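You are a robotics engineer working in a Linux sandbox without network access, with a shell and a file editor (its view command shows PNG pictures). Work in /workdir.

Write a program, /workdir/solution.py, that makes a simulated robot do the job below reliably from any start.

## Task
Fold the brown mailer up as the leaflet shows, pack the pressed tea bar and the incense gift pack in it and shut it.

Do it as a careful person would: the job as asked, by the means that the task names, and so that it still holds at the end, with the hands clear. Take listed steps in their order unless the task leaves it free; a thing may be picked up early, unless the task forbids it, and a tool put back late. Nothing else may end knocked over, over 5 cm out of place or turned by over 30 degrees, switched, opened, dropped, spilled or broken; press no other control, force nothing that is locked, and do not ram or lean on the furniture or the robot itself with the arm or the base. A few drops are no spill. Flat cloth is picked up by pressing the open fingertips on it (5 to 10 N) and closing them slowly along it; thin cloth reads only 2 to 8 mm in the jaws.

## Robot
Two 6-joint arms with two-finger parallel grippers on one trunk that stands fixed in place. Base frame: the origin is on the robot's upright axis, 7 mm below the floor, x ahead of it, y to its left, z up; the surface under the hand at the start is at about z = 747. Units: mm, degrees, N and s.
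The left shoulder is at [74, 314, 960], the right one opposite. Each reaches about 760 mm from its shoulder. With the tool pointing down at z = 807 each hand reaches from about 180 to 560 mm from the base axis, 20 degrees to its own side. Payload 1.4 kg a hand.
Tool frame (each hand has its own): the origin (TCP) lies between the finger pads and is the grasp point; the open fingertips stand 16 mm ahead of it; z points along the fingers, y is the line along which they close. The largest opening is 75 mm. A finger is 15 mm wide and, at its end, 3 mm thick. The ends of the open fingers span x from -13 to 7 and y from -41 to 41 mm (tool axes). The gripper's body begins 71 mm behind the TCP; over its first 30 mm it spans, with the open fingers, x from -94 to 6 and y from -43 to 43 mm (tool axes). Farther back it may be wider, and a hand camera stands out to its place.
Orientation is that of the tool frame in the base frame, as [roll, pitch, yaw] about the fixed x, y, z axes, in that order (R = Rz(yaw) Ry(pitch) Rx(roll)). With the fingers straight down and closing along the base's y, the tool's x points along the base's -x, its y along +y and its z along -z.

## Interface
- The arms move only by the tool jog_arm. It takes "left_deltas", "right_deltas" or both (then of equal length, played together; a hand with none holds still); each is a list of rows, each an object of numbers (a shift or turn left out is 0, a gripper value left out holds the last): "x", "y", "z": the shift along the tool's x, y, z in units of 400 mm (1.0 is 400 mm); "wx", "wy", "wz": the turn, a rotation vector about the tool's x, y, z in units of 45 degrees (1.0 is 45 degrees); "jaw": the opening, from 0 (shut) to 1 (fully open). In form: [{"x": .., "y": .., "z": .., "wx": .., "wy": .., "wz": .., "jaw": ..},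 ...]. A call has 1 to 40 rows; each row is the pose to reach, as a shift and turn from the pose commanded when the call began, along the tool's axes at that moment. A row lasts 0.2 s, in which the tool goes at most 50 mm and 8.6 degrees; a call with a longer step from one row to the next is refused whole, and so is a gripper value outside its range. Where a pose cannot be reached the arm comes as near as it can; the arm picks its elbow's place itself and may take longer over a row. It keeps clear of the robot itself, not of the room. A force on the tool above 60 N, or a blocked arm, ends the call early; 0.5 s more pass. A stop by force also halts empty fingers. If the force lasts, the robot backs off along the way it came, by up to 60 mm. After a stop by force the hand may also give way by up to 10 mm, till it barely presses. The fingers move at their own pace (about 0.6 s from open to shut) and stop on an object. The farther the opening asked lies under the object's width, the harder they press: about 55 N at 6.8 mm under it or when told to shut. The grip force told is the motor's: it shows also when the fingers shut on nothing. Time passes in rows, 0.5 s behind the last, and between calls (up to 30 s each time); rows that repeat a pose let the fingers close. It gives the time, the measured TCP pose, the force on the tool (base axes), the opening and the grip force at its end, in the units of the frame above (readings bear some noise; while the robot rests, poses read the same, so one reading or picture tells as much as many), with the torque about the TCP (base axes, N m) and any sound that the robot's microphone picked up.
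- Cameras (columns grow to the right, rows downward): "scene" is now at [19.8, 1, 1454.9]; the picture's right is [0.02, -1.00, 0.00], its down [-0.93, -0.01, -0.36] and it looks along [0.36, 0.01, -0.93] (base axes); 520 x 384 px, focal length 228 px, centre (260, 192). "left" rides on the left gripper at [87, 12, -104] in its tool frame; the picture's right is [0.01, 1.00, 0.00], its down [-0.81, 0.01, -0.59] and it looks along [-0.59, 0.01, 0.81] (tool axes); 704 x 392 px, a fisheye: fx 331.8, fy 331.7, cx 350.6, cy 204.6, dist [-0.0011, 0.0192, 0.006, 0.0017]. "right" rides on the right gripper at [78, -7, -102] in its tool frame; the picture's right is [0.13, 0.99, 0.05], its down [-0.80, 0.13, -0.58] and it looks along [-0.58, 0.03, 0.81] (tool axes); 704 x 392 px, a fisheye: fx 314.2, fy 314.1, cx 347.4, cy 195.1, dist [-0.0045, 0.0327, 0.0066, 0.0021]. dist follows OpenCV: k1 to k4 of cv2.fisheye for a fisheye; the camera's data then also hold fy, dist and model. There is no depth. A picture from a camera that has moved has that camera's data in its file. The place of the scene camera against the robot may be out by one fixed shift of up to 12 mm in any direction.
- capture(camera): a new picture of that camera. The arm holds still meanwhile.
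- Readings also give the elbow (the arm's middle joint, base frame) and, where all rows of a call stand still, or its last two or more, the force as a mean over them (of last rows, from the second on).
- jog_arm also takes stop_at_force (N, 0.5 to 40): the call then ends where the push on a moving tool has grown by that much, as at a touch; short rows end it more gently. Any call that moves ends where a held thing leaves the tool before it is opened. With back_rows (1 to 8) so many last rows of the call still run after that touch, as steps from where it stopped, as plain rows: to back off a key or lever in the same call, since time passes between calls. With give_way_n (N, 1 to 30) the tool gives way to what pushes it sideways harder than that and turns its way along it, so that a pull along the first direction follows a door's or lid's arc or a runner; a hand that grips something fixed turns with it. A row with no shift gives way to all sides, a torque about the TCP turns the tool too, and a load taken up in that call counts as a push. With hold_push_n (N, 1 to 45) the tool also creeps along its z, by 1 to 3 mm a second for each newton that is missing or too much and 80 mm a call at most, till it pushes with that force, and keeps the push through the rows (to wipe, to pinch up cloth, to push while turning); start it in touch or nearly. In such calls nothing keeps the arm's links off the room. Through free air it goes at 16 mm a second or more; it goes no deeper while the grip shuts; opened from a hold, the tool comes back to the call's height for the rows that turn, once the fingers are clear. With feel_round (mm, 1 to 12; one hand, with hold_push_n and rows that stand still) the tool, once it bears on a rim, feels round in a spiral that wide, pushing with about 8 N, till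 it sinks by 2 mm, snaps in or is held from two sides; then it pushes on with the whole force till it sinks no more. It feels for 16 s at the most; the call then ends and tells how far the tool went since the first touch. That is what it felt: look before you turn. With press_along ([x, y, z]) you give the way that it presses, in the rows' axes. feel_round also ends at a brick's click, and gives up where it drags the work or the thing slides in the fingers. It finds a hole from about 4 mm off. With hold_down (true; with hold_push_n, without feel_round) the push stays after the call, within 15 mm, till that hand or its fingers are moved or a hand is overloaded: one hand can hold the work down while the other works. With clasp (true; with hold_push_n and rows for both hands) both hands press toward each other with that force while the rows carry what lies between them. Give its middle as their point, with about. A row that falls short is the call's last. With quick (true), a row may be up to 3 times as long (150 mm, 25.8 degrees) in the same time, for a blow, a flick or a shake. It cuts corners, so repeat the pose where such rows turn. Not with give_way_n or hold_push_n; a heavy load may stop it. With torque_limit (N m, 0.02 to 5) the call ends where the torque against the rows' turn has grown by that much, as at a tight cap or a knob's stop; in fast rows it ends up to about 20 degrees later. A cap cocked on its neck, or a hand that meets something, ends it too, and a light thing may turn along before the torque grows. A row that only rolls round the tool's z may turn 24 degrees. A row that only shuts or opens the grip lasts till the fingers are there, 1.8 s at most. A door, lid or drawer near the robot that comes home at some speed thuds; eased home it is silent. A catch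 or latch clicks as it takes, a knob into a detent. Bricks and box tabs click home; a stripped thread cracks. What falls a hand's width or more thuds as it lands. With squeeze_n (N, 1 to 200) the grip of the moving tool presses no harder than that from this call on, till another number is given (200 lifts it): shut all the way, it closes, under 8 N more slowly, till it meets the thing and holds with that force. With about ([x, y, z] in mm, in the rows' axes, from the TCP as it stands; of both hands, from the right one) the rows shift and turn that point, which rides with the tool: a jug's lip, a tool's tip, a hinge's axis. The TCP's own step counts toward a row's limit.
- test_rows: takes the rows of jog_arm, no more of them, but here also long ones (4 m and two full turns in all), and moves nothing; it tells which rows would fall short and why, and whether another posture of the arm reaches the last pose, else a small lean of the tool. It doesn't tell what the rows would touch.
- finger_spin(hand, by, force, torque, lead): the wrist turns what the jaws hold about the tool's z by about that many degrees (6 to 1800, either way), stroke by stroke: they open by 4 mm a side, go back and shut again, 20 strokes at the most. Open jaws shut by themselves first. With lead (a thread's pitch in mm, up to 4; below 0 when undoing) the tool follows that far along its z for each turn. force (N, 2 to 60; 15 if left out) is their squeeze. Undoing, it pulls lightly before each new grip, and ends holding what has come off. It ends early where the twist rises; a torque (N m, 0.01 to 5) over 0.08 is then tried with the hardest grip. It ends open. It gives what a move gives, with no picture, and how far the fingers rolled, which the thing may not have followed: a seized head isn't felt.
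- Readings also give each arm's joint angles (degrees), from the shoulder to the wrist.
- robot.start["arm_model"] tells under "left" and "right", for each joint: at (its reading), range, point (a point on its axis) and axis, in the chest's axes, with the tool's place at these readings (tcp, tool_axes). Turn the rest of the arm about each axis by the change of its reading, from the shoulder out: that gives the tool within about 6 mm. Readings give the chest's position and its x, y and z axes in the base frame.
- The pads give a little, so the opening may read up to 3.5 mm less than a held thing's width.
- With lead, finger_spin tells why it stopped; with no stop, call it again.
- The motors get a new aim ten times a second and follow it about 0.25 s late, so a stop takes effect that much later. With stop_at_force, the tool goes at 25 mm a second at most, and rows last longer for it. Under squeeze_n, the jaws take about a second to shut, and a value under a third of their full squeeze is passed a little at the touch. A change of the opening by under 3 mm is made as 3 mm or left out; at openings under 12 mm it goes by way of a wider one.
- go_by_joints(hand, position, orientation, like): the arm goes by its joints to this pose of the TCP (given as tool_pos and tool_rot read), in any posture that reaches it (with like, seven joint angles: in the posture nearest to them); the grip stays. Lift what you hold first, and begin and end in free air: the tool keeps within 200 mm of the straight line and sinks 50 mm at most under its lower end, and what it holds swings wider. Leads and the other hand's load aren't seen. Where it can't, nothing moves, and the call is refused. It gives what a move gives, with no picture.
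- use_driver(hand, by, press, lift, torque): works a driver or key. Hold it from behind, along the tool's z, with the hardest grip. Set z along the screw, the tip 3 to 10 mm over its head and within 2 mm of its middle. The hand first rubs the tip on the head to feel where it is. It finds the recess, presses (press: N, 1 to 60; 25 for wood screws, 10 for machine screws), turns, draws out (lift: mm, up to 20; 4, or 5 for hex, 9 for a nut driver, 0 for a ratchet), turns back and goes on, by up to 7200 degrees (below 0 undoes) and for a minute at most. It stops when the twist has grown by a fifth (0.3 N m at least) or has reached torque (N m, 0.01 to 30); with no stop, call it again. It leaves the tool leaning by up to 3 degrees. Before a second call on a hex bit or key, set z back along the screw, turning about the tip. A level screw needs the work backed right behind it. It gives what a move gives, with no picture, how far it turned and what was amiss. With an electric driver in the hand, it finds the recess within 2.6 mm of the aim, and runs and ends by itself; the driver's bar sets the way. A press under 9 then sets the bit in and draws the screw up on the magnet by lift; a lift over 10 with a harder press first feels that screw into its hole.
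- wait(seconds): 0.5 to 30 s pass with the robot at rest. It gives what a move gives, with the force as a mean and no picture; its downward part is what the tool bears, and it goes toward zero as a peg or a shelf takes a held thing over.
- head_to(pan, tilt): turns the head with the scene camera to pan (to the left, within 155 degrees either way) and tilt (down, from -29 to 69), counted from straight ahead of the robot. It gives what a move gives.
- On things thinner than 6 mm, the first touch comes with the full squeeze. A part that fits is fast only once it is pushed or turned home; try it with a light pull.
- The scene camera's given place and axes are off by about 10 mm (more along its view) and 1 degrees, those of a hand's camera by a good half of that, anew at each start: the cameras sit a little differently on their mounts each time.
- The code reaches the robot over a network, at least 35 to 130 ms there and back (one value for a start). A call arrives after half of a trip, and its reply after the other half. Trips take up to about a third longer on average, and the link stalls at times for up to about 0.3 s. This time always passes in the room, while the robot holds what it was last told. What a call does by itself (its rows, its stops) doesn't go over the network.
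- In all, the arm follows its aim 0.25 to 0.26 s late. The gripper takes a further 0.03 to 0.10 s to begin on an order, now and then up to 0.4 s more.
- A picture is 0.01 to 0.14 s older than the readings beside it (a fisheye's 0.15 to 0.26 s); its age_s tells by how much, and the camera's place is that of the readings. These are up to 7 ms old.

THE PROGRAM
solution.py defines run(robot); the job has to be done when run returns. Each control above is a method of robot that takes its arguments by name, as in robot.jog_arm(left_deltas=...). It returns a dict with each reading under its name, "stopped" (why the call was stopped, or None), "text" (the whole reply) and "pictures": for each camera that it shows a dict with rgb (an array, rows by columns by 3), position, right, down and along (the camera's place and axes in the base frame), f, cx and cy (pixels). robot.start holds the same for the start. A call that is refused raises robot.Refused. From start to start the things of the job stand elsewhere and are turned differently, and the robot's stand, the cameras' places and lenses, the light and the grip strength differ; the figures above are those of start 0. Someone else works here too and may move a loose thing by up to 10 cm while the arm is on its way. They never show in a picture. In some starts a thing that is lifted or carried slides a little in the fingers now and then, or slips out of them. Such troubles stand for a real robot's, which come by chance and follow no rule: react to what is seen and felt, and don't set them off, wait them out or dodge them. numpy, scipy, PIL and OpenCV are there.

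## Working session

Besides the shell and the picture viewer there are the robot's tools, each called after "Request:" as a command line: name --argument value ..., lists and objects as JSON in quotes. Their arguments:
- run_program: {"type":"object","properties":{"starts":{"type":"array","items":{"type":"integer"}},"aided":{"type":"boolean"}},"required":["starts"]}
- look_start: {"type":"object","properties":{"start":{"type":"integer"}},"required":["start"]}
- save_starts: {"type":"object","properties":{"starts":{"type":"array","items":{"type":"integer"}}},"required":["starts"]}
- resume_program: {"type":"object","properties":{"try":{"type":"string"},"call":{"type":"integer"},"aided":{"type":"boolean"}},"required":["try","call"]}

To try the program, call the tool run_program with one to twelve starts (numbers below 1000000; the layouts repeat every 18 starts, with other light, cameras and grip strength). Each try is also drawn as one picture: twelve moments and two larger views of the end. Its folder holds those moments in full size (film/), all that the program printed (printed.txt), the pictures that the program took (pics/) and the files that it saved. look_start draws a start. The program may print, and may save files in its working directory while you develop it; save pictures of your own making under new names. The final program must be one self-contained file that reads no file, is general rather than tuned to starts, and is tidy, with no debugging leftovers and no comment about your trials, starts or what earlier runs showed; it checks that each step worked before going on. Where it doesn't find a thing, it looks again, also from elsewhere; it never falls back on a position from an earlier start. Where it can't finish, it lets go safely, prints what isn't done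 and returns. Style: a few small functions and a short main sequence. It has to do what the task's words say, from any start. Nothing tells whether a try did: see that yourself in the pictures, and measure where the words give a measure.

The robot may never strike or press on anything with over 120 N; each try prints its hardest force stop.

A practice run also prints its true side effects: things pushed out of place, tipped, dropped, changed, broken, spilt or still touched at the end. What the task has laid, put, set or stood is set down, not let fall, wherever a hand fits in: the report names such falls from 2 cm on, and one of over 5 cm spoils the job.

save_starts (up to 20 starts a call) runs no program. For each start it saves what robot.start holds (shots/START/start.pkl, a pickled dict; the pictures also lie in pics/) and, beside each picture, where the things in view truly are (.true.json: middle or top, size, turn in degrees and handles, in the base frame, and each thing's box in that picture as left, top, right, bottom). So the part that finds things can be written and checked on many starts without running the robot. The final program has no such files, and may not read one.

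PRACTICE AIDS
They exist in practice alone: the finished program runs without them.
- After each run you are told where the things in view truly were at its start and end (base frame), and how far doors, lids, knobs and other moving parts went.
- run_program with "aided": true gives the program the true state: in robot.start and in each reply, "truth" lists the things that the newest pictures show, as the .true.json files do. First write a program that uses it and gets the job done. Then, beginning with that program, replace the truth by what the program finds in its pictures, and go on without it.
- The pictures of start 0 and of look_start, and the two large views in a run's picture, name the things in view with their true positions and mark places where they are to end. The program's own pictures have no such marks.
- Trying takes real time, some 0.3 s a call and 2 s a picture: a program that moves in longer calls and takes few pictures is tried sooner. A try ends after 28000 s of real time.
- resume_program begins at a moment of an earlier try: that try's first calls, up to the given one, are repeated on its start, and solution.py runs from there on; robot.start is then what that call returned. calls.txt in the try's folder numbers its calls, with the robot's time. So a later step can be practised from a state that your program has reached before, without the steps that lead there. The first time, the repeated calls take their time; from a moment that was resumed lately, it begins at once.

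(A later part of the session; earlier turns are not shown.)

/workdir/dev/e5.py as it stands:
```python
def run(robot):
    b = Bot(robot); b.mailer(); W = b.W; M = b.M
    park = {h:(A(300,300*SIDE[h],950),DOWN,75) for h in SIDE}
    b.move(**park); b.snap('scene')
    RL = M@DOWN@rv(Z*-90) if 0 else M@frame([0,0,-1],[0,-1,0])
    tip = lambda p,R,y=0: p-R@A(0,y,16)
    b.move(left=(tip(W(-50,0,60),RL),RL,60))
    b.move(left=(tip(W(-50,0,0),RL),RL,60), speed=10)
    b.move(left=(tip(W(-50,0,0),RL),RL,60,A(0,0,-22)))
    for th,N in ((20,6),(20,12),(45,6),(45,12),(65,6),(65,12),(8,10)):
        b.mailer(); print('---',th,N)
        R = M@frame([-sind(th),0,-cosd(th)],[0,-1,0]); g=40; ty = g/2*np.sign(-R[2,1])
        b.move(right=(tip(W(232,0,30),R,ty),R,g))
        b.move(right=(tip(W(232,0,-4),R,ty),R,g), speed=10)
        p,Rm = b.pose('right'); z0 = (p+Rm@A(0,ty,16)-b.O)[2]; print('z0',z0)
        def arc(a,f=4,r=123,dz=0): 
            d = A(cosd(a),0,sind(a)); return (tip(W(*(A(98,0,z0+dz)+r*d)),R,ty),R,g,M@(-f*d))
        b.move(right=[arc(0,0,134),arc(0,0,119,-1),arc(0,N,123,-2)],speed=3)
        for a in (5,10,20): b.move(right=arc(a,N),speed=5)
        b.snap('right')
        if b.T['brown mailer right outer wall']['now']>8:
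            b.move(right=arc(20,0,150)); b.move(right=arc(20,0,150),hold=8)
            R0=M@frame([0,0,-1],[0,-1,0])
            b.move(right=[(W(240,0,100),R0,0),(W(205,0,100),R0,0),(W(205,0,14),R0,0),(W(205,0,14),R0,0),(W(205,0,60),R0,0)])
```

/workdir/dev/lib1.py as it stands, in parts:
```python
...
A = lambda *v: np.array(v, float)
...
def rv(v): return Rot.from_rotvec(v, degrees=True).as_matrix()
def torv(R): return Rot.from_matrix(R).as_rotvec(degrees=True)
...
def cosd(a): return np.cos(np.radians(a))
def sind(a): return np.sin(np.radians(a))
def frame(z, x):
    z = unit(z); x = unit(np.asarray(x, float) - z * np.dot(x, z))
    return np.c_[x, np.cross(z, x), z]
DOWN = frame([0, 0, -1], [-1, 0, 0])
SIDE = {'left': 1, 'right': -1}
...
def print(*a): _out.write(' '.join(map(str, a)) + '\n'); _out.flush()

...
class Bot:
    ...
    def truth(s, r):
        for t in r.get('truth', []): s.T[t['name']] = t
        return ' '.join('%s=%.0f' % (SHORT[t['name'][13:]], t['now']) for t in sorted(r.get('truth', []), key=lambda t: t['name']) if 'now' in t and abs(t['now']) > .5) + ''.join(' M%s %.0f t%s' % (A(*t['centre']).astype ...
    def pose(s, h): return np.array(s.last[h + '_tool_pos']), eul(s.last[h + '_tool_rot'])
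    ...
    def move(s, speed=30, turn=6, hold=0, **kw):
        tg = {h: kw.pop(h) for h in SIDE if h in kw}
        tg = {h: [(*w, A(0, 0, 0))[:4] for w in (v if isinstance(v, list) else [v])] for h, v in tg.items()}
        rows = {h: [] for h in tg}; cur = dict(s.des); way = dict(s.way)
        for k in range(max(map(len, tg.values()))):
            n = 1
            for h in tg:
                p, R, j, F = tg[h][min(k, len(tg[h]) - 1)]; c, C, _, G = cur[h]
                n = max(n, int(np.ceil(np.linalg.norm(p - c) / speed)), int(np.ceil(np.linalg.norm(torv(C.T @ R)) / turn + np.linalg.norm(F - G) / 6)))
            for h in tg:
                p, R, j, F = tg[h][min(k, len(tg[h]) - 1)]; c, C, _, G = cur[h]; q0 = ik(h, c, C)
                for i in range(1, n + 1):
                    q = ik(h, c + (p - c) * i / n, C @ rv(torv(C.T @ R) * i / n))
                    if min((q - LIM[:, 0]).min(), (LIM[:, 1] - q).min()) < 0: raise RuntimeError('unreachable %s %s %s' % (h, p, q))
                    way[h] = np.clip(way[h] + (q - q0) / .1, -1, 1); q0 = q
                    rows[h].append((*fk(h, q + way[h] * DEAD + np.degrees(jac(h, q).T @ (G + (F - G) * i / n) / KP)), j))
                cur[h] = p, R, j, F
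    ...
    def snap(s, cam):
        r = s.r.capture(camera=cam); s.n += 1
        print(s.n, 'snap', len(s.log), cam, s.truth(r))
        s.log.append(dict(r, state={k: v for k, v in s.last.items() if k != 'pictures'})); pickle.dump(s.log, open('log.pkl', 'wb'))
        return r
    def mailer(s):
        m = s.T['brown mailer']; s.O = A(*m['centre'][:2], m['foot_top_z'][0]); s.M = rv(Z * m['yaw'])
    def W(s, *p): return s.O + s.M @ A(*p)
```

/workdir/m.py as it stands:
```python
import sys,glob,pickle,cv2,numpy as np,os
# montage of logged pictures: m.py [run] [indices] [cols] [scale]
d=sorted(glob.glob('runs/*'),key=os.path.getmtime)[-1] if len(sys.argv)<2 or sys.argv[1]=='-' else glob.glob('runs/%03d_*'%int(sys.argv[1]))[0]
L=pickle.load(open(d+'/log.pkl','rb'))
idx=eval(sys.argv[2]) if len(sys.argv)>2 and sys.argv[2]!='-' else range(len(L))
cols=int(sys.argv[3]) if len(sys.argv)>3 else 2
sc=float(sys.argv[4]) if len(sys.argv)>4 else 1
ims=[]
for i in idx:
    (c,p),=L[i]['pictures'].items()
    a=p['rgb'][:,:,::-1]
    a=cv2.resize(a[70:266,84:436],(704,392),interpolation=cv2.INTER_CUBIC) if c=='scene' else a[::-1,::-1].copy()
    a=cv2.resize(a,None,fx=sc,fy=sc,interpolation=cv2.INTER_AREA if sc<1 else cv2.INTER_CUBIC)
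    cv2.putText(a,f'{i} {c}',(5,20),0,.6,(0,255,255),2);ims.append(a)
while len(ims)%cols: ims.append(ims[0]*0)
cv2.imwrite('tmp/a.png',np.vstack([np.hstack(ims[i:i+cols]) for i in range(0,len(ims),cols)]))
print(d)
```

Request:
run_program --starts '[17]' --aided true

```text
start 17: the program crashed; ended at 18 s after 13 calls; force stops 0; side effects: gift mailer is still touched; picture: runs/008_start17/film.png
truly, at the start (base frame, mm): brown mailer middle [395.0, 37.0, 735.0], turned -88.0 degrees; pressed tea bar middle [402.0, 321.0, 743.0], turned -76.0 degrees; brown mailer inside top [399.0, 37.0, 736.0], turned -88.0 degrees; incense gift pack middle [464.0, -356.0, 742.0], turned -45.0 degrees; brown mailer right inner wall middle [402.0, -156.0, 735.0], turned to 0.0 degrees (shut 90.0, open 0.0); brown mailer left outer wall middle [391.0, 165.0, 735.0], turned to -0.0 degrees (shut 90.0, open 0.0); brown mailer right wall top middle [401.0, -124.0, 735.0], turned to 0.0 degrees (shut 90.0, open 0.0); brown mailer left wall top middle [390.0, 198.0, 735.0], turned to 0.0 degrees (shut 90.0, open 0.0); brown mailer left front ear middle [309.0, 153.0, 735.0], turned to -0.0 degrees (shut 90.0, open 0.0); brown mailer right outer wall middle [400.0, -91.0, 735.0], turned to -0.0 degrees (shut 90.0, open 0.0); brown mailer left inner wall middle [388.0, 230.0, 735.0], turned to 0.0 degrees (shut 90.0, open 0.0); brown mailer right front ear middle [317.0, -84.0, 735.0], turned to -0.0 degrees (shut 90.0, open 0.0); brown mailer left back ear middle [473.0, 158.0, 735.0], turned to 0.0 degrees (shut 90.0, open 0.0); brown mailer right back ear middle [482.0, -79.0, 735.0], turned to 0.0 degrees (shut 90.0, open 0.0); brown mailer front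 wall middle [312.0, 34.0, 735.0], turned to 0.0 degrees (shut 90.0, open 0.0); brown mailer back wall middle [479.0, 40.0, 735.0], turned to -0.0 degrees (shut 90.0, open 0.0)
truly, at the end (base frame, mm): brown mailer middle [395.0, 37.0, 735.0], turned -88.0 degrees; pressed tea bar middle [402.0, 321.0, 743.0], turned -76.0 degrees; brown mailer inside top [399.0, 37.0, 736.0], turned -88.0 degrees; incense gift pack middle [464.0, -356.0, 742.0], turned -45.0 degrees; brown mailer right inner wall middle [402.0, -156.0, 735.0], turned to 0.1 degrees (shut 90.0, open 0.0); brown mailer right wall top middle [401.0, -124.0, 735.0], turned to -0.1 degrees (shut 90.0, open 0.0); brown mailer left outer wall middle [391.0, 165.0, 735.0], turned to 0.0 degrees (shut 90.0, open 0.0); brown mailer right outer wall middle [400.0, -91.0, 735.0], turned to 0.0 degrees (shut 90.0, open 0.0); brown mailer left back ear middle [473.0, 158.0, 735.0], turned to 0.0 degrees (shut 90.0, open 0.0); brown mailer back wall middle [479.0, 40.0, 735.0], turned to 0.0 degrees (shut 90.0, open 0.0); brown mailer left wall top middle [390.0, 198.0, 735.0], turned to -0.0 degrees (shut 90.0, open 0.0); brown mailer left front ear middle [309.0, 153.0, 735.0], turned to 0.0 degrees (shut 90.0, open 0.0); brown mailer front wall middle [312.0, 34.0, 735.0], turned to 0.0 degrees (shut 90.0, open 0.0); brown mailer right back ear middle [482.0, -79.0, 735.0], turned to 0.0 degrees (shut 90.0, open 0.0); brown mailer right front ear middle [317.0, -84.0, 735.0], turned to 0.0 degrees (shut 90.0, open 0.0); brown mailer left inner wall middle [388.0, 230.0, 735.0], turned to -0.0 degrees (shut 90.0, open 0.0)
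truly, parts that move: brown mailer right inner wall turns from 90 (shut) to 0 (open) degrees: 0 at the start, 0 to 4.7 on the way, 0.1 at the end; brown mailer left outer wall turns from 90 (shut) to 0 (open) degrees: -0 at the start, -0 to -0 on the way, 0 at the end; brown mailer right wall top turns from 90 (shut) to 0 (open) degrees: 0 at the start, -0.1 to 5.1 on the way, -0.1 at the end; brown mailer left wall top turns from 90 (shut) to 0 (open) degrees: 0 at the start, 0 to 0 on the way, -0 at the end; brown mailer left front ear turns from 90 (shut) to 0 (open) degrees: -0 at the start, -0 to -0 on the way, 0 at the end; brown mailer right outer wall turns from 90 (shut) to 0 (open) degrees: -0 at the start, -0 to 4.3 on the way, 0 at the end; brown mailer left inner wall turns from 90 (shut) to 0 (open) degrees: 0 at the start, 0 to 0 on the way, -0 at the end; brown mailer right front ear turns from 90 (shut) to 0 (open) degrees: -0 at the start, -0 to -0 on the way, 0 at the end
Traceback (most recent call last):
  File "solution.py", line 117, in run
    b.move(right=(tip(W(232,0,30),R,ty),R,g))
    ~~~~~~^^^^^^^^^^^^^^^^^^^^^^^^^^^^^^^^^^^
  File "solution.py", line 93, in move
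    s.last = s.r.jog_arm(**kw); s.n += 1
             ~~~~~~~~~~~^^^^^^
Refused: row 1 steps farther than a row can; nothing moved
```

```bash
cd /workdir; ./o 200; python3 m.py - "range(1,7)" 3 0.7
```

```text
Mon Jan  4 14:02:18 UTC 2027
/workdir/runs/008_start17
1 l [-266  -86  217] e[-2.8 -0.4  1.7] F[1 3 1] g74.9 r [ 333 -107  217] e[ 2.8 -0.2 -1.3] F[0 2 1] g74.9 |  M[395  37 735] -88 t0
2 snap 0 scene  M[395  37 735] -88 t0
3 l [-50   0  76] e[-2.1 -0.7 -0.1] F[-2 -3  0] g60.0 |  M[395  37 735] -88 t0
4 l [-50   0  16] e[-0.6  0.1  3.6] F[-1  0  3] g60.0 |  M[395  37 735] -88 t0
5 l [-50   0  16] e[-0.8 -0.6 -0.3] F[-2  1 24] g59.8 |  M[395  37 735] -88 t0
--- 20 6
6 r [219   0  52] e[-1.6  1.  -0.2] F[ 0 -2  1] g40.1 |  M[395  37 735] -88 t0
7 r [219   0  18] e[-1.6 -0.4  4.5] F[0 0 6] g39.8 |  M[395  37 735] -88 t0
z0 0.4781810447584576
8 r [208   0  20] e[-6.3  2.6  3.4] F[5 1 1] g40.3 |  M[395  37 735] -88 t0
9 r [207   0  33] e[-6.1  2.7  0.5] F[ 4  1 -1] g40.3 | Ri=1 Ro=2 Rt=2 M[395  37 735] -88 t0
10 r [206   0  44] e[-6.3  2.7  0.6] F[ 5  1 -1] g40.3 | Ri=5 Ro=4 Rt=5 M[395  37 735] -88 t0
11 r [200   0  64] e[-20.6   0.4   1. ] F[ 0  0 -1] g40.1 |  M[395  37 735] -88 t0
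12 snap 1 right  M[395  37 735] -88 t0
--- 20 12
           ~~~~~~~~~~~~^^
Refused: row 1 steps farther than a row can; nothing movedTraceback (most recent call last):
  File "/workdir/m.py", line 10, in <module>
    (c,p),=L[i]['pictures'].items()
           ~^^^
IndexError: list index out of range
```

View /workdir/tmp/a.png

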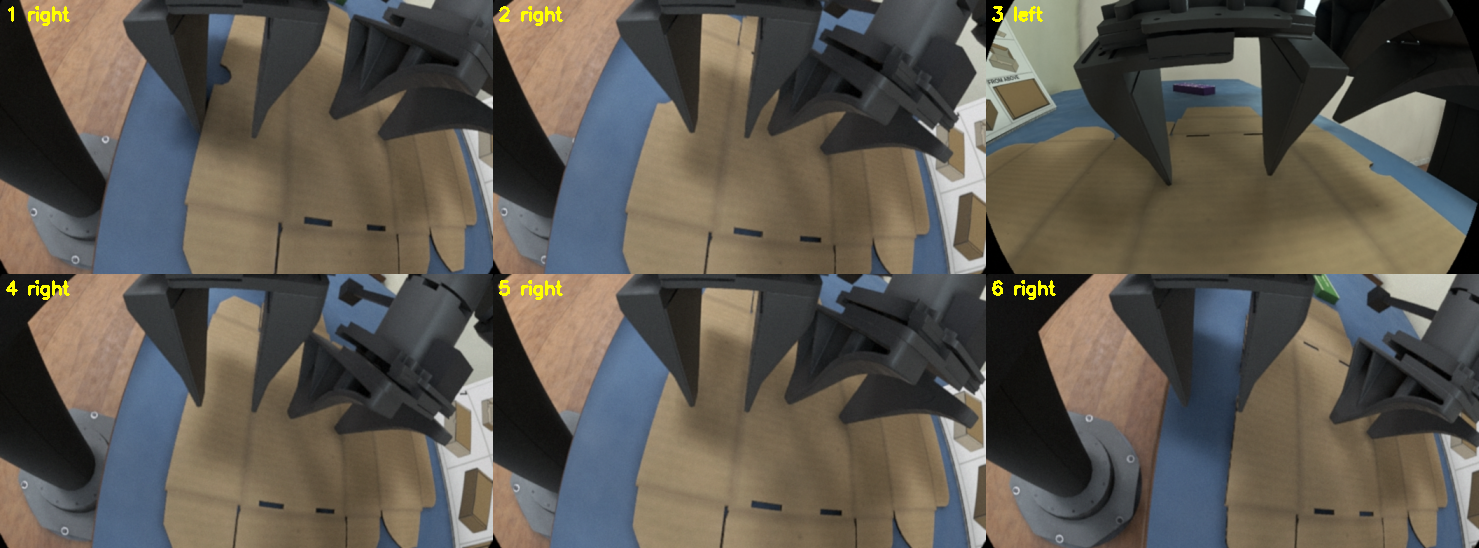

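```bash
cd /workdir; python3 - <<'E'
s=open('dev/lib1.py').read()
s=s.replace("int(np.ceil(np.linalg.norm(p - c) / speed)), int(np.ceil(np.linalg.norm(torv(C.T @ R)) / turn + np.linalg.norm(F - G) / 6)))","int(np.ceil(np.linalg.norm(p - c) / speed + np.linalg.norm(F - G) / 8)), int(np.ceil(np.linalg.norm(torv(C.T @ R)) / turn + np.linalg.norm(F - G) / 4)))")
open('dev/lib1.py','w').write(s)
s=open('m.py').read()
s=s.replace("for i in idx:\n","for i in idx:\n    if i>=len(L): continue\n")
open('m.py','w').write(s)
E
sed -i 's/((20,6),(20,12),/((20,10),/' dev/e5.py; cat dev/lib1.py dev/e5.py > solution.py
```

```text
(no output)
```

Request:
run_program --starts '[17]' --aided true

```text
start 17: the program ran to its end; ended at 87 s after 53 calls; force stops 0; side effects: gift mailer is still touched; gift mailer right inner is still touched; picture: runs/009_start17/film.png
truly, at the start (base frame, mm): brown mailer middle [395.0, 37.0, 735.0], turned -88.0 degrees; pressed tea bar middle [402.0, 321.0, 743.0], turned -76.0 degrees; brown mailer inside top [399.0, 37.0, 736.0], turned -88.0 degrees; incense gift pack middle [464.0, -356.0, 742.0], turned -45.0 degrees; brown mailer right inner wall middle [402.0, -156.0, 735.0], turned to 0.0 degrees (shut 90.0, open 0.0); brown mailer left outer wall middle [391.0, 165.0, 735.0], turned to -0.0 degrees (shut 90.0, open 0.0); brown mailer right wall top middle [401.0, -124.0, 735.0], turned to 0.0 degrees (shut 90.0, open 0.0); brown mailer left wall top middle [390.0, 198.0, 735.0], turned to 0.0 degrees (shut 90.0, open 0.0); brown mailer left front ear middle [309.0, 153.0, 735.0], turned to -0.0 degrees (shut 90.0, open 0.0); brown mailer right outer wall middle [400.0, -91.0, 735.0], turned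 to -0.0 degrees (shut 90.0, open 0.0); brown mailer left inner wall middle [388.0, 230.0, 735.0], turned to 0.0 degrees (shut 90.0, open 0.0); brown mailer right front ear middle [317.0, -84.0, 735.0], turned to -0.0 degrees (shut 90.0, open 0.0); brown mailer left back ear middle [473.0, 158.0, 735.0], turned to 0.0 degrees (shut 90.0, open 0.0); brown mailer right back ear middle [482.0, -79.0, 735.0], turned to 0.0 degrees (shut 90.0, open 0.0); brown mailer front wall middle [312.0, 34.0, 735.0], turned to 0.0 degrees (shut 90.0, open 0.0); brown mailer back wall middle [479.0, 40.0, 735.0], turned to -0.0 degrees (shut 90.0, open 0.0)
truly, at the end (base frame, mm): brown mailer middle [395.0, 37.0, 735.0], turned -88.0 degrees; pressed tea bar middle [402.0, 321.0, 743.0], turned -76.0 degrees; brown mailer inside top [399.0, 37.0, 736.0], turned -88.0 degrees; incense gift pack middle [464.0, -356.0, 742.0], turned -45.0 degrees; brown mailer right inner wall middle [402.0, -150.0, 756.0], turned to 16.3 degrees (shut 90.0, open 0.0); brown mailer right wall top middle [401.0, -124.0, 737.0], turned to 19.7 degrees (shut 90.0, open 0.0); brown mailer left outer wall middle [391.0, 165.0, 735.0], turned to 0.0 degrees (shut 90.0, open 0.0); brown mailer right outer wall middle [400.0, -91.0, 735.0], turned to 1.0 degrees (shut 90.0, open 0.0); brown mailer left back ear middle [473.0, 158.0, 735.0], turned to 0.0 degrees (shut 90.0, open 0.0); brown mailer back wall middle [479.0, 40.0, 735.0], turned to 0.0 degrees (shut 90.0, open 0.0); brown mailer left wall top middle [390.0, 198.0, 735.0], turned to -0.0 degrees (shut 90.0, open 0.0); brown mailer left front ear middle [309.0, 153.0, 735.0], turned to 0.0 degrees (shut 90.0, open 0.0); brown mailer front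 wall middle [312.0, 34.0, 735.0], turned to 0.0 degrees (shut 90.0, open 0.0); brown mailer right back ear middle [482.0, -79.0, 735.0], turned to 0.0 degrees (shut 90.0, open 0.0); brown mailer right front ear middle [317.0, -85.0, 735.0], turned to 0.0 degrees (shut 90.0, open 0.0); brown mailer left inner wall middle [388.0, 230.0, 735.0], turned to -0.0 degrees (shut 90.0, open 0.0)
truly, parts that move: brown mailer right inner wall turns from 90 (shut) to 0 (open) degrees: 0 at the start, -0.3 to 16.3 on the way, 16.3 at the end; brown mailer left outer wall turns from 90 (shut) to 0 (open) degrees: -0 at the start, -0 to -0 on the way, 0 at the end; brown mailer right wall top turns from 90 (shut) to 0 (open) degrees: 0 at the start, 0 to 19.7 on the way, 19.7 at the end; brown mailer left wall top turns from 90 (shut) to 0 (open) degrees: 0 at the start, 0 to 0 on the way, -0 at the end; brown mailer left front ear turns from 90 (shut) to 0 (open) degrees: -0 at the start, -0 to -0 on the way, 0 at the end; brown mailer right outer wall turns from 90 (shut) to 0 (open) degrees: -0 at the start, -0 to 14.6 on the way, 1 at the end; brown mailer left inner wall turns from 90 (shut) to 0 (open) degrees: 0 at the start, 0 to 0 on the way, -0 at the end; brown mailer right front ear turns from 90 (shut) to 0 (open) degrees: -0 at the start, -0 to -0 on the way, 0 at the end
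```

```bash
cd /workdir; ./o 200 | tail -n +8; python3 m.py - "range(1,7)" 3 0.7
```

```text
--- 20 10
6 r [219   0  52] e[-2.4  2.8 -1. ] F[ 0 -3  0] g40.1 |  M[395  37 735] -88 t0
7 r [219   0  18] e[-2.1 -0.3  4.1] F[ 2 -2  7] g39.8 |  M[395  37 735] -88 t0
z0 0.10143148915835809
8 r [208   0  20] e[-7.8  1.8  4. ] F[ 7 -1  0] g40.6 |  M[395  37 735] -88 t0
9 r [207   0  33] e[-7.6  2.4  0.3] F[ 6  2 -1] g40.6 | Ri=2 Ro=2 Rt=2 M[395  37 735] -88 t0
10 r [206   0  43] e[-8.2  2.3 -0.2] F[8 0 1] g40.6 | Ri=7 Ro=2 Rt=7 M[395  37 735] -88 t0
11 r [200   0  64] e[-10.5   1.8  -2.1] F[ 7 -1  2] g40.3 | Ri=15 Ro=2 Rt=17 M[395  37 735] -88 t0
12 snap 1 right Ri=15 Ro=2 Rt=17 M[395  37 735] -88 t0
--- 45 6
13 r [229   0  55] e[-0.5  0.2 -0.5] F[ 0 -2  1] g40.1 | Ri=1 Rt=3 M[395  37 735] -88 t0
14 r [229   0  21] e[0.9 0.3 5.4] F[ 1 -1  4] g39.8 | Ri=1 Rt=3 M[395  37 735] -88 t0
z0 1.4344766961112327
15 r [218   0  25] e[-11.3  -0.9   6.9] F[ 1 -1  0] g40.1 | Ri=3 Ro=3 Rt=5 M[395  37 735] -88 t0
16 r [218   0  38] e[-12.7  -2.2   4.6] F[ 1  1 -1] g40.1 | Ri=4 Ro=6 Rt=7 M[395  37 735] -88 t0
17 r [216   0  48] e[-15.   -2.1   3.9] F[ 1  3 -2] g40.1 | Ri=6 Ro=9 Rt=9 M[395  37 735] -88 t0
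18 r [211   0  69] e[-14.3  -3.   -1.1] F[ 0  0 -1] g40.1 | Ri=8 Ro=15 Rt=11 M[395  37 735] -88 t0
19 snap 2 right Ri=8 Ro=15 Rt=11 M[395  37 735] -88 t0
20 r [236   0  78] e[-0.4  0.4 -1. ] F[ 0  0 -1] g40.1 | Ri=1 Rt=3 M[395  37 735] -88 t0
21 r [236   0  78] e[-0.3  0.4 -1. ] F[-1  0  0] g40.1 | Ri=1 Rt=3 M[395  37 735] -88 t0
22 r [205   0  60] e[-0.6  0.9 -1.5] F[1 1 0] g0.0 | Rt=2 M[395  37 735] -88 t0
--- 45 12
23 r [229   0  55] e[ 1.  -0.8 -0.8] F[-1 -1  0] g40.1 | Rt=2 M[395  37 735] -88 t0
24 r [229   0  21] e[0.6 0.3 5.2] F[ 1 -2  5] g39.8 | Rt=2 M[395  37 735] -88 t0
z0 1.2207920555847522
25 r [218   0  25] e[-4.8 -0.1  4. ] F[ 9 -2  2] g40.6 | Rt=2 M[395  37 735] -88 t0
26 r [218   0  37] e[-4.9 -0.1  0.5] F[10  2  0] g40.3 | Ri=4 Rt=6 M[395  37 735] -88 t0
27 r [216   0  48] e[-33.3  -9.9   8.9] F[ 0  2 -1] g40.1 | Ri=2 Rt=4 M[395  37 735] -88 t0
28 r [211   0  69] e[-29.6  -9.    5.8] F[ 0  1 -1] g40.1 | Ri=2 Rt=4 M[395  37 735] -88 t0
29 snap 3 right Ri=2 Rt=4 M[395  37 735] -88 t0
--- 65 6
30 r [238   0  55] e[ 0.8  0.8 -0.5] F[-1 -2  1] g40.1 | Ri=2 Rt=4 M[395  37 735] -88 t0
31 r [238   0  21] e[1.1 0.5 5.2] F[-1 -2  2] g39.8 | Ri=2 Rt=4 M[395  37 735] -88 t0
z0 1.244303989049854
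32 r [227   0  24] e[-8.8 -1.7  4.7] F[-1 -1  2] g40.1 | Ri=2 Ro=1 Rt=4 M[395  37 735] -88 t0
33 r [227   0  37] e[-8.5 -4.6  1. ] F[ 1  3 -4] g40.1 | Ri=3 Ro=4 Rt=5 M[395  37 735] -88 t0
34 r [225   0  47] e[-10.9  -5.4   0. ] F[ 1  2 -2] g40.1 | Ri=4 Ro=7 Rt=7 M[395  37 735] -88 t0
35 r [220   0  68] e[-10.1  -5.9  -4.1] F[ 1  1 -2] g40.1 | Ri=6 Ro=14 Rt=9 M[395  37 735] -88 t0
36 snap 4 right Ri=6 Ro=14 Rt=9 M[395  37 735] -88 t0
37 r [245   0  77] e[1.3 2.2 0.6] F[0 1 0] g40.1 | Ri=1 Rt=3 M[395  37 735] -88 t0
38 r [245   0  77] e[1.7 2.3 0.5] F[-1 -2  1] g40.1 | Ri=1 Rt=3 M[395  37 735] -88 t0
39 r [205   0  60] e[-0.5  1.5 -2. ] F[ 0  2 -2] g0.0 | Rt=2 M[395  37 735] -88 t0
--- 65 12
40 r [238   0  55] e[0.1 0.4 0. ] F[-2 -3  0] g40.1 | Rt=2 M[395  37 735] -88 t0
41 r [238   0  21] e[0.4 1.8 5.1] F[-1 -3  3] g39.8 | Rt=2 M[395  37 735] -88 t0
z0 1.133254984469545
42 r [227   0  24] e[-2.6  0.4  3.7] F[ 8 -2  2] g40.3 | Rt=2 M[395  37 735] -88 t0
43 r [227   0  37] e[-2.8 -3.  -1.3] F[ 8  1 -1] g40.3 | Ri=2 Rt=4 M[395  37 735] -88 t0
44 r [225   0  47] e[-4.1 -3.2 -0.8] F[9 2 0] g40.3 | Ri=8 Rt=10 M[395  37 735] -88 t0
45 r [220   0  68] e[-20.1 -11.4  -5.5] F[0 1 0] g40.1 | Ri=1 Rt=3 M[395  37 735] -88 t0
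46 snap 5 right Ri=1 Rt=3 M[395  37 735] -88 t0
--- 8 10
47 r [214   0  49] e[0.3 1.7 0.1] F[ 1 -2  1] g40.1 | Ri=1 Rt=3 M[395  37 735] -88 t0
48 r [214   0  15] e[ 0.3 -0.7  3.2] F[ 0 -1  8] g40.1 | Rt=2 M[395  37 735] -88 t0
z0 -0.7970140076478174
49 r [203   0  16] e[-9.2  1.4  3.7] F[7 0 4] g40.6 | Rt=2 M[395  37 735] -88 t0
50 r [203   0  29] e[-9.1  1.7 -0.8] F[7 0 0] g40.6 | Ri=3 Rt=6 M[395  37 735] -88 t0
51 r [202   0  39] e[-10.    1.5  -0.7] F[ 7  1 -1] g40.6 | Ri=8 Rt=10 M[395  37 735] -88 t0
52 r [196   0  60] e[-12.3   1.3  -3.3] F[5 1 0] g40.3 | Ri=16 Ro=1 Rt=20 M[395  37 735] -88 t0
53 snap 6 right Ri=16 Ro=1 Rt=20 M[395  37 735] -88 t0
runs/009_start17
```

View /workdir/tmp/a.png

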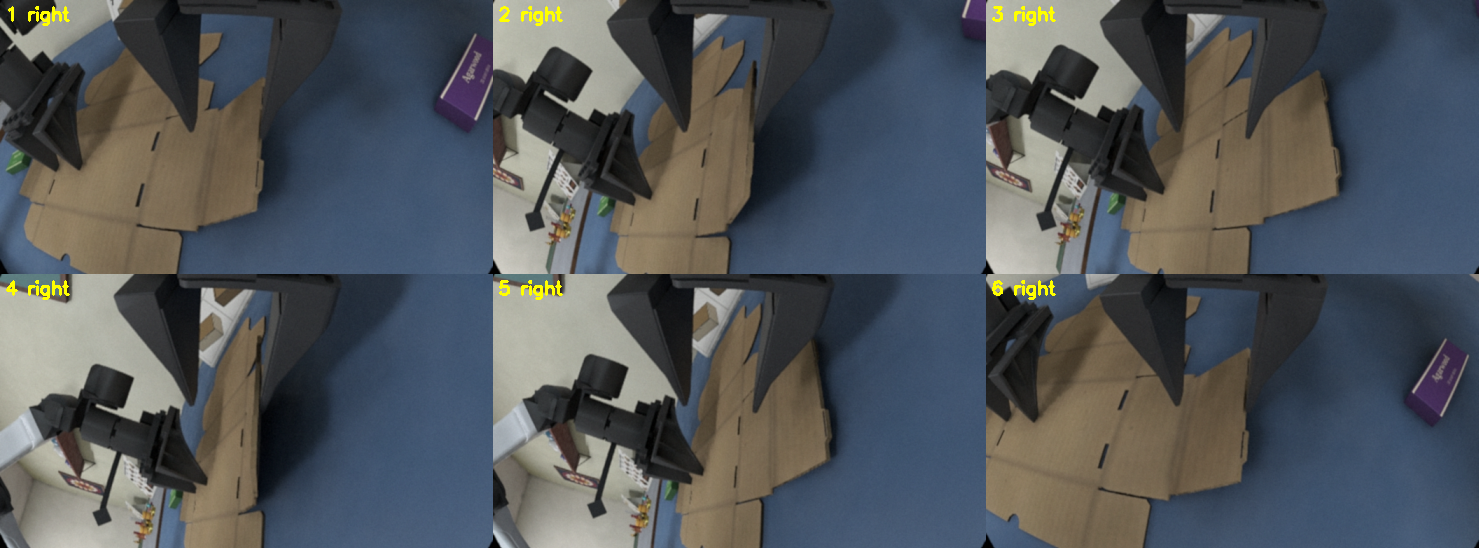

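```bash
cd /workdir; cat > dev/e6.py <<'E'
def run(robot):
    b = Bot(robot); b.mailer(); W = b.W; M = b.M
    park = {h:(A(300,300*SIDE[h],950),DOWN,75) for h in SIDE}
    b.move(**park); b.snap('scene')
    RL = M@frame([.6,0,-.8],[0,-1,0])
    tip = lambda p,R,y=0: p-R@A(0,y,16)
    RL = M@frame([.55,-.15,-.8],[-1,0,0])
    def RR(th): return M@rv(Y*20)@frame([0,sind(th),-cosd(th)],[1,0,0])
    R = RR(12); g = 0; ty = 0; U=40
    b.move(left=(tip(W(0,40,60),RL),RL,0), right=(tip(W(U,-126,30),R,ty),R,g))
    b.move(left=(tip(W(0,40,0),RL),RL,0), right=(tip(W(U,-126,-4),R,ty),R,g), speed=10)
    b.snap('right')
    b.move(left=(tip(W(0,40,3),RL),RL,0,A(0,0,-28)),right=(tip(W(U,-126,20),R,ty),R,g))
    for th,g,N in ((15,20,12),(30,0,12),(5,30,14)):
        b.mailer()
        R = RR(th); ty = g/2*np.sign(-R[2,1]);U=20
        b.move(right=(tip(W(U,-126,20),R,ty),R,g))
        b.move(right=(tip(W(U,-126,-4),R,ty),R,g), speed=10)
        p,Rm = b.pose('right'); z0 = (p+Rm@A(0,ty,16)-b.O)[2]; print('z0',z0)
        def arc(a,f=4,r=59,dz=0): 
            d = A(0,-cosd(a),sind(a)); return (tip(W(*(A(U,-54,z0+dz)+r*d)),R,ty),R,g,M@(-f*d))
        b.move(right=[arc(0,0,72),arc(0,0,55,-1),arc(0,N,59,-3)],speed=3)
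        for a in (10,20,35): b.move(right=arc(a,N),speed=3)
        b.snap('right')
        b.move(right=[arc(35,0),arc(35,0,80)])
        if b.T['brown mailer front wall']['now']>8: break
    R=RR(45);g=0;ty=0;U=70
    b.move(right=[arc(15,0,80),arc(4,0,70),arc(4,0,48)],speed=10)
    a0=4
    for a in (50,90,110,130):
        b.move(right=[arc(x,0,48) for x in np.linspace(a0,a,8)],speed=10)
        b.move(right=[arc(x,0,48) for x in np.linspace(a,a-40,4)],speed=10); a0=a-40
        b.move(right=arc(a0,0,48),hold=15)
        b.snap('right')
E
cat dev/lib1.py dev/e6.py > solution.py
```

```text
(no output)
```

Request:
run_program --starts '[17]' --aided true

```text
start 17: the program ran to its end; ended at 80 s after 47 calls; force stops 0; side effects: gift mailer is still touched; picture: runs/010_start17/film.png
truly, at the start (base frame, mm): brown mailer middle [395.0, 37.0, 735.0], turned -88.0 degrees; pressed tea bar middle [402.0, 321.0, 743.0], turned -76.0 degrees; brown mailer inside top [399.0, 37.0, 736.0], turned -88.0 degrees; incense gift pack middle [464.0, -356.0, 742.0], turned -45.0 degrees; brown mailer right inner wall middle [402.0, -156.0, 735.0], turned to 0.0 degrees (shut 90.0, open 0.0); brown mailer left outer wall middle [391.0, 165.0, 735.0], turned to -0.0 degrees (shut 90.0, open 0.0); brown mailer right wall top middle [401.0, -124.0, 735.0], turned to 0.0 degrees (shut 90.0, open 0.0); brown mailer left wall top middle [390.0, 198.0, 735.0], turned to 0.0 degrees (shut 90.0, open 0.0); brown mailer left front ear middle [309.0, 153.0, 735.0], turned to -0.0 degrees (shut 90.0, open 0.0); brown mailer right outer wall middle [400.0, -91.0, 735.0], turned to -0.0 degrees (shut 90.0, open 0.0); brown mailer left inner wall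 middle [388.0, 230.0, 735.0], turned to 0.0 degrees (shut 90.0, open 0.0); brown mailer right front ear middle [317.0, -84.0, 735.0], turned to -0.0 degrees (shut 90.0, open 0.0); brown mailer left back ear middle [473.0, 158.0, 735.0], turned to 0.0 degrees (shut 90.0, open 0.0); brown mailer right back ear middle [482.0, -79.0, 735.0], turned to 0.0 degrees (shut 90.0, open 0.0); brown mailer front wall middle [312.0, 34.0, 735.0], turned to 0.0 degrees (shut 90.0, open 0.0); brown mailer back wall middle [479.0, 40.0, 735.0], turned to -0.0 degrees (shut 90.0, open 0.0)
truly, at the end (base frame, mm): brown mailer middle [413.0, 37.0, 735.0], turned -80.0 degrees; pressed tea bar middle [402.0, 321.0, 743.0], turned -76.0 degrees; brown mailer inside top [417.0, 38.0, 736.0], turned -80.0 degrees; incense gift pack middle [464.0, -356.0, 742.0], turned -45.0 degrees; brown mailer back wall middle [496.0, 51.0, 735.0], turned to 0.0 degrees (shut 90.0, open 0.0); brown mailer right front ear middle [352.0, -94.0, 735.0], turned to 0.1 degrees (shut 90.0, open 0.0); brown mailer front wall middle [331.0, 23.0, 735.0], turned to -0.0 degrees (shut 90.0, open 0.0); brown mailer left back ear middle [474.0, 168.0, 735.0], turned to 0.1 degrees (shut 90.0, open 0.0); brown mailer left outer wall middle [391.0, 163.0, 735.0], turned to 0.0 degrees (shut 90.0, open 0.0); brown mailer right outer wall middle [435.0, -89.0, 735.0], turned to 0.1 degrees (shut 90.0, open 0.0); brown mailer lid middle [576.0, 65.0, 735.0], turned to -0.0 degrees (shut 90.0, open 0.0); brown mailer right wall top middle [440.0, -122.0, 735.0], turned to -0.0 degrees (shut 90.0, open 0.0); brown mailer left wall top middle [386.0, 195.0, 735.0], turned to -0.0 degrees (shut 90.0, open 0.0); brown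 mailer right back ear middle [514.0, -66.0, 735.0], turned to 0.1 degrees (shut 90.0, open 0.0); brown mailer left front ear middle [312.0, 140.0, 735.0], turned to 0.1 degrees (shut 90.0, open 0.0); brown mailer left lid wing middle [558.0, 172.0, 735.0], turned to 0.0 degrees (shut 90.0, open 0.0)
truly, parts that move: brown mailer right inner wall turns from 90 (shut) to 0 (open) degrees: 0 at the start, 0 to 0 on the way, -0 at the end; brown mailer left outer wall turns from 90 (shut) to 0 (open) degrees: -0 at the start, -0 to 0.1 on the way, 0 at the end; brown mailer right wall top turns from 90 (shut) to 0 (open) degrees: 0 at the start, 0 to 0 on the way, -0 at the end; brown mailer left wall top turns from 90 (shut) to 0 (open) degrees: 0 at the start, 0 to 0 on the way, -0 at the end; brown mailer left front ear turns from 90 (shut) to 0 (open) degrees: -0 at the start, -0 to 0.1 on the way, 0.1 at the end; brown mailer right outer wall turns from 90 (shut) to 0 (open) degrees: -0 at the start, -0 to 0.1 on the way, 0.1 at the end; brown mailer left inner wall turns from 90 (shut) to 0 (open) degrees: 0 at the start, 0 to 0 on the way, -0 at the end; brown mailer right front ear turns from 90 (shut) to 0 (open) degrees: -0 at the start, -0 to 0.1 on the way, 0.1 at the end
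```

```bash
cd /workdir; ./o 200; python3 m.py - "range(1,7)" 3 0.7
```

```text
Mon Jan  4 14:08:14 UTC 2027
/workdir/runs/010_start17
1 l [-266  -86  217] e[-2.9  0.   1.8] F[1 1 1] g74.9 r [ 333 -107  217] e[ 2.6 -0.4 -0.8] F[0 2 1] g74.9 |  M[395  37 735] -88 t0
2 snap 0 scene  M[395  37 735] -88 t0
3 l [-9 42 73] e[-0.6 -1.1  0.8] F[ 0 -1  0] g0.0 r [  45 -129   45] e[-0.8 -1.7 -0.5] F[ 1 -1  0] g0.0 |  M[395  37 735] -88 t0
4 l [-9 42 13] e[-0.1 -1.9  7.8] F[-2 -2  6] g0.0 r [  45 -129   11] e[-0.1 -2.4 11.3] F[ 4 -5 15] g0.0 |  M[395  37 735] -88 t0
5 snap 1 right  M[395  37 735] -88 t0
6 l [-9 42 16] e[-4.6 -5.2 -1.7] F[ 1 -1 25] g0.0 r [  45 -129   35] e[-1.5 -1.3 -0.2] F[ 0  0 -1] g0.0 |  M[395  37 735] -88 t0
7 r [  26 -120   37] e[ 1.1  0.2 -2.1] F[1 0 2] g19.9 |  M[395  37 735] -88 t0
8 r [  26 -120   13] e[ 0.2 -0.5 12.1] F[ 3 -3 13] g19.9 |  M[395  37 735] -88 t0
z0 8.086074586751579
9 r [  26 -107   22] e[-8.5 59.4 30.4] F[ 1 -1  1] g19.9 |  M[401  37 735] -85 t0
10 r [  26 -107   35] e[-8.  62.2 29.4] F[ 1 -1 -2] g19.9 |  M[401  37 735] -85 t0
11 r [  26 -104   45] e[-2.1 53.9 20.2] F[ 1  0 -2] g19.9 |  M[401  37 735] -85 t0
12 r [ 26 -97  59] e[ 6.8 38.9  5.1] F[ 1 -1 -2] g19.9 |  M[401  37 735] -85 t0
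13 snap 2 right  M[401  37 735] -85 t0
14 r [  26 -114   71] e[ 1.1  0.7 -1.4] F[-1  0 -1] g19.9 |  M[401  37 735] -85 t0
15 r [  24 -134   33] e[ 1.3 -0.7 -0.9] F[ 2 -1  2] g0.0 |  M[401  37 735] -85 t0
16 r [  24 -134    9] e[ 2.7 -2.  11.6] F[ 3 -8 15] g0.0 |  M[401  37 735] -85 t0
z0 7.733524671396594
17 r [  24 -121   18] e[ 2.8 41.1 26.7] F[2 0 3] g0.0 |  M[408  36 735] -82 t0
18 r [  24 -120   31] e[ 1.4 45.3 26.7] F[ 0  0 -1] g0.0 |  M[408  36 735] -82 t0
19 r [  24 -118   41] e[ 5.5 37.5 17.9] F[ 0  0 -1] g0.0 |  M[408  36 735] -82 t0
20 r [  24 -111   55] e[13.2 23.8  2.9] F[ 0  0 -1] g0.0 |  M[408  36 735] -82 t0
21 snap 3 right  M[408  36 735] -82 t0
22 r [  24 -128   67] e[0.3 0.9 0.6] F[-2  1 -2] g0.0 |  M[408  36 735] -82 t0
23 r [  27 -113   36] e[-0.8 -0.  -0. ] F[ 1 -3  2] g30.0 |  M[408  36 735] -82 t0
24 r [  27 -113   12] e[-0.4  0.2 10.5] F[ 3 -3 10] g30.0 |  M[408  36 735] -82 t0
z0 6.514325777561794
25 r [  27 -100   20] e[ 0.8 10.5  6. ] F[ -1 -11   5] g31.0 |  M[413  37 735] -80 t0
26 r [ 27 -99  33] e[-5.4 83.3 25. ] F[ 0 -1  0] g30.0 |  M[413  37 735] -80 t0 right hand out of reach, approached as far as the arm can: row 2 (row 2: the arm would meet the other arm; short by 4.0 mm and 0.0 degrees)
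27 r [ 27 -97  43] e[-2.6 81.7 18.6] F[-1 -1 -2] g30.0 |  M[413  37 735] -80 t0
28 r [ 27 -89  57] e[ 3.6 63.9  3.3] F[1 0 0] g30.0 |  M[413  37 735] -80 t0
29 snap 4 right  M[413  37 735] -80 t0
30 r [  27 -107   69] e[-2.7  2.6 -8.7] F[-2  2  0] g30.0 |  M[413  37 735] -80 t0
31 r [  73 -114   20] e[ -8.  -23.4  10.4] F[1 0 1] g0.0 |  M[413  37 735] -80 t0 right hand out of reach, approached as far as the arm can: row 7 (row 7: the arm would meet the robot's body; short by 7.0 mm and 5.0 degrees)
32 r [ 73 -97  54] e[ -4.8 -24.2   9. ] F[ 1  0 -2] g0.0 |  M[413  37 735] -80 t0
33 r [  73 -113   25] e[ -1.3 -29.1   8.6] F[0 0 1] g0.0 |  M[413  37 735] -80 t0
34 r [  73 -113   25] e[ -1.3 -29.2   8.6] F[0 1 0] g0.0 |  M[413  37 735] -80 t0
35 snap 5 right  M[413  37 735] -80 t0
36 r [ 73 -66  65] e[ -4.7 -23.9   5.9] F[-1  0  0] g0.0 |  M[413  37 735] -80 t0
37 r [ 73 -97  54] e[ -3.6 -26.3   8.1] F[1 0 0] g0.0 |  M[413  37 735] -80 t0
38 r [ 73 -97  54] e[ -3.6 -26.3   8.1] F[0 0 1] g0.0 |  M[413  37 735] -80 t0
39 snap 6 right  M[413  37 735] -80 t0
40 r [ 73 -49  62] e[ -4.1 -24.8   4.3] F[ 2 -1  1] g0.0 |  M[413  37 735] -80 t0
41 r [ 73 -82  62] e[ -3.1 -25.1   8.5] F[-2  1 -1] g0.0 |  M[413  37 735] -80 t0
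42 r [ 73 -82  62] e[ -3.1 -25.1   8.4] F[-1  1  0] g0.0 |  M[413  37 735] -80 t0
43 snap 7 right  M[413  37 735] -80 t0
44 r [ 73 -35  54] e[ -4.2 -25.7   3.7] F[ 1 -2  2] g0.0 |  M[413  37 735] -80 t0
45 r [ 73 -66  65] e[ -4.8 -25.2   7.5] F[-1  1 -1] g0.0 |  M[413  37 735] -80 t0
46 r [ 73 -66  65] e[ -4.8 -25.2   7.4] F[-1  1 -1] g0.0 |  M[413  37 735] -80 t0
47 snap 8 right  M[413  37 735] -80 t0
runs/010_start17
```

View /workdir/tmp/a.png

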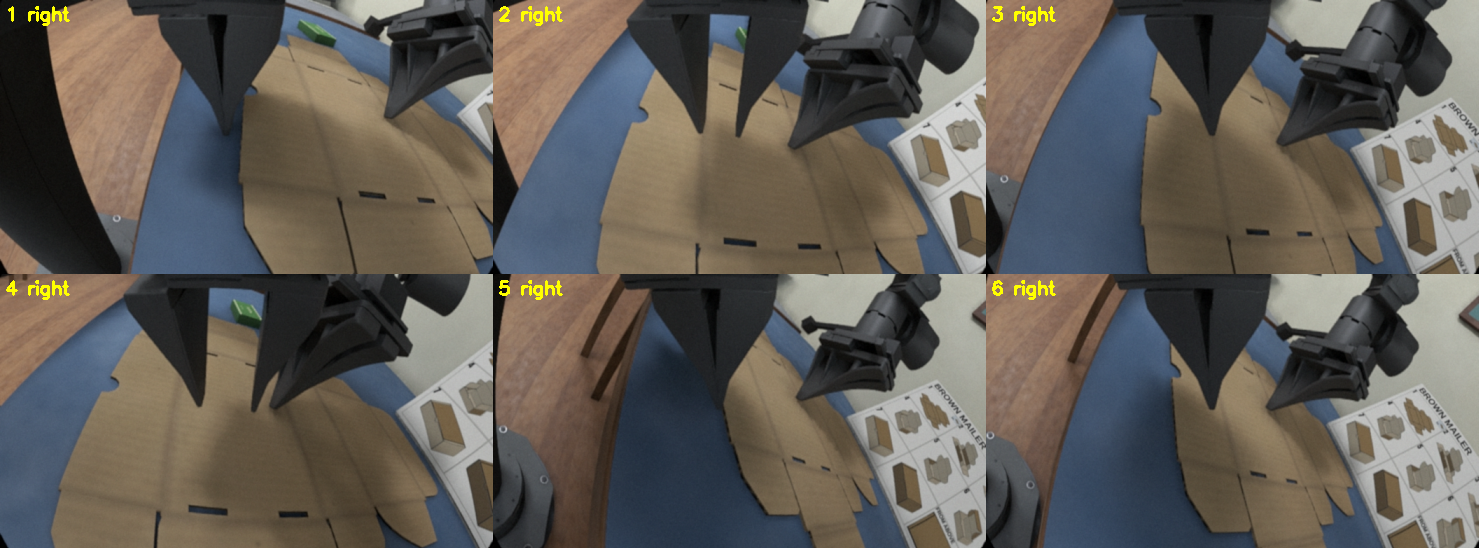

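```bash
cd /workdir; cat > dev/e7.py <<'E'
def run(robot):
    b = Bot(robot); b.mailer(); W = b.W; M = b.M
    Rc = frame([0,.8,.5],[0,0,-1])
    b.move(left=(A(380,120,860),DOWN,75), right=(A(380,-150,1050),frame([.3,.9,.2],[0,0,-1]),75))
    b.snap('right')
    b.move(left=(A(380,120,860),rv(Z*-90)@DOWN,75)); b.snap('right')
    b.move(left=(A(380,120,860),rv(Z*-90)@DOWN,0)); b.snap('right')
    b.move(left=(A(380,-40,930),DOWN,0)); b.snap('right')
    park = {h:(A(300,300*SIDE[h],950),DOWN,75) for h in SIDE}
    b.move(**park); b.snap('scene')
    RL = M@frame([0,0,-1],[0,-1,0])
    tip = lambda p,R,y=0: p-R@A(0,y,16)
    b.move(left=(tip(W(-90,0,60),RL),RL,60))
    b.move(left=(tip(W(-90,0,0),RL),RL,60), speed=10)
    b.move(left=(tip(W(-90,0,0),RL),RL,60,A(0,0,-30)))
    def arc(a,f=4,r=123,dz=0): 
        d = A(cosd(a),0,sind(a)); return (tip(W(*(A(98,0,z0+dz)+r*d)),R,ty),R,g,M@(-f*d))
    th=15;N=10
    R = M@frame([-sind(th),0,-cosd(th)],[0,-1,0]); g=40; ty = g/2*np.sign(-R[2,1])
    b.move(right=(tip(W(232,0,30),R,ty),R,g))
    b.move(right=(tip(W(232,0,-4),R,ty),R,g), speed=10)
    p,Rm = b.pose('right'); z0 = (p+Rm@A(0,ty,16)-b.O)[2]; print('z0',z0)
    b.move(right=[arc(0,0,134),arc(0,0,119,-1),arc(0,N,123,-2)],speed=3)
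    b.move(right=[arc(10,N),arc(22,N)],speed=5)
    b.move(right=[arc(22,0),arc(22,0,150)])
    th=60
    R = M@frame([-sind(th),0,-cosd(th)],[0,-1,0]); g=75; ty = g/2*np.sign(-R[2,1])
    b.move(right=[arc(8,0,140),arc(1,0,135)],speed=15)
    b.move(right=[arc(1,0,100),arc(10,0,45)],speed=8)
    a0=10
    for a in (30,50,70,90,110,130):
        b.move(right=[arc(x,0,50) for x in np.linspace(a0,a,6)],speed=10,hold=3)
        b.move(right=[arc(x,0,50) for x in np.linspace(a,max(a-45,8),4)],speed=10); a0=max(a-45,8)
        b.move(right=arc(a0,0,50),hold=25)
        if a in (50,90,130): b.snap('right')
    b.last=robot.wait(seconds=20);print(b.truth(b.last))
E
cat dev/lib1.py dev/e7.py > solution.py
```

```text
(no output)
```

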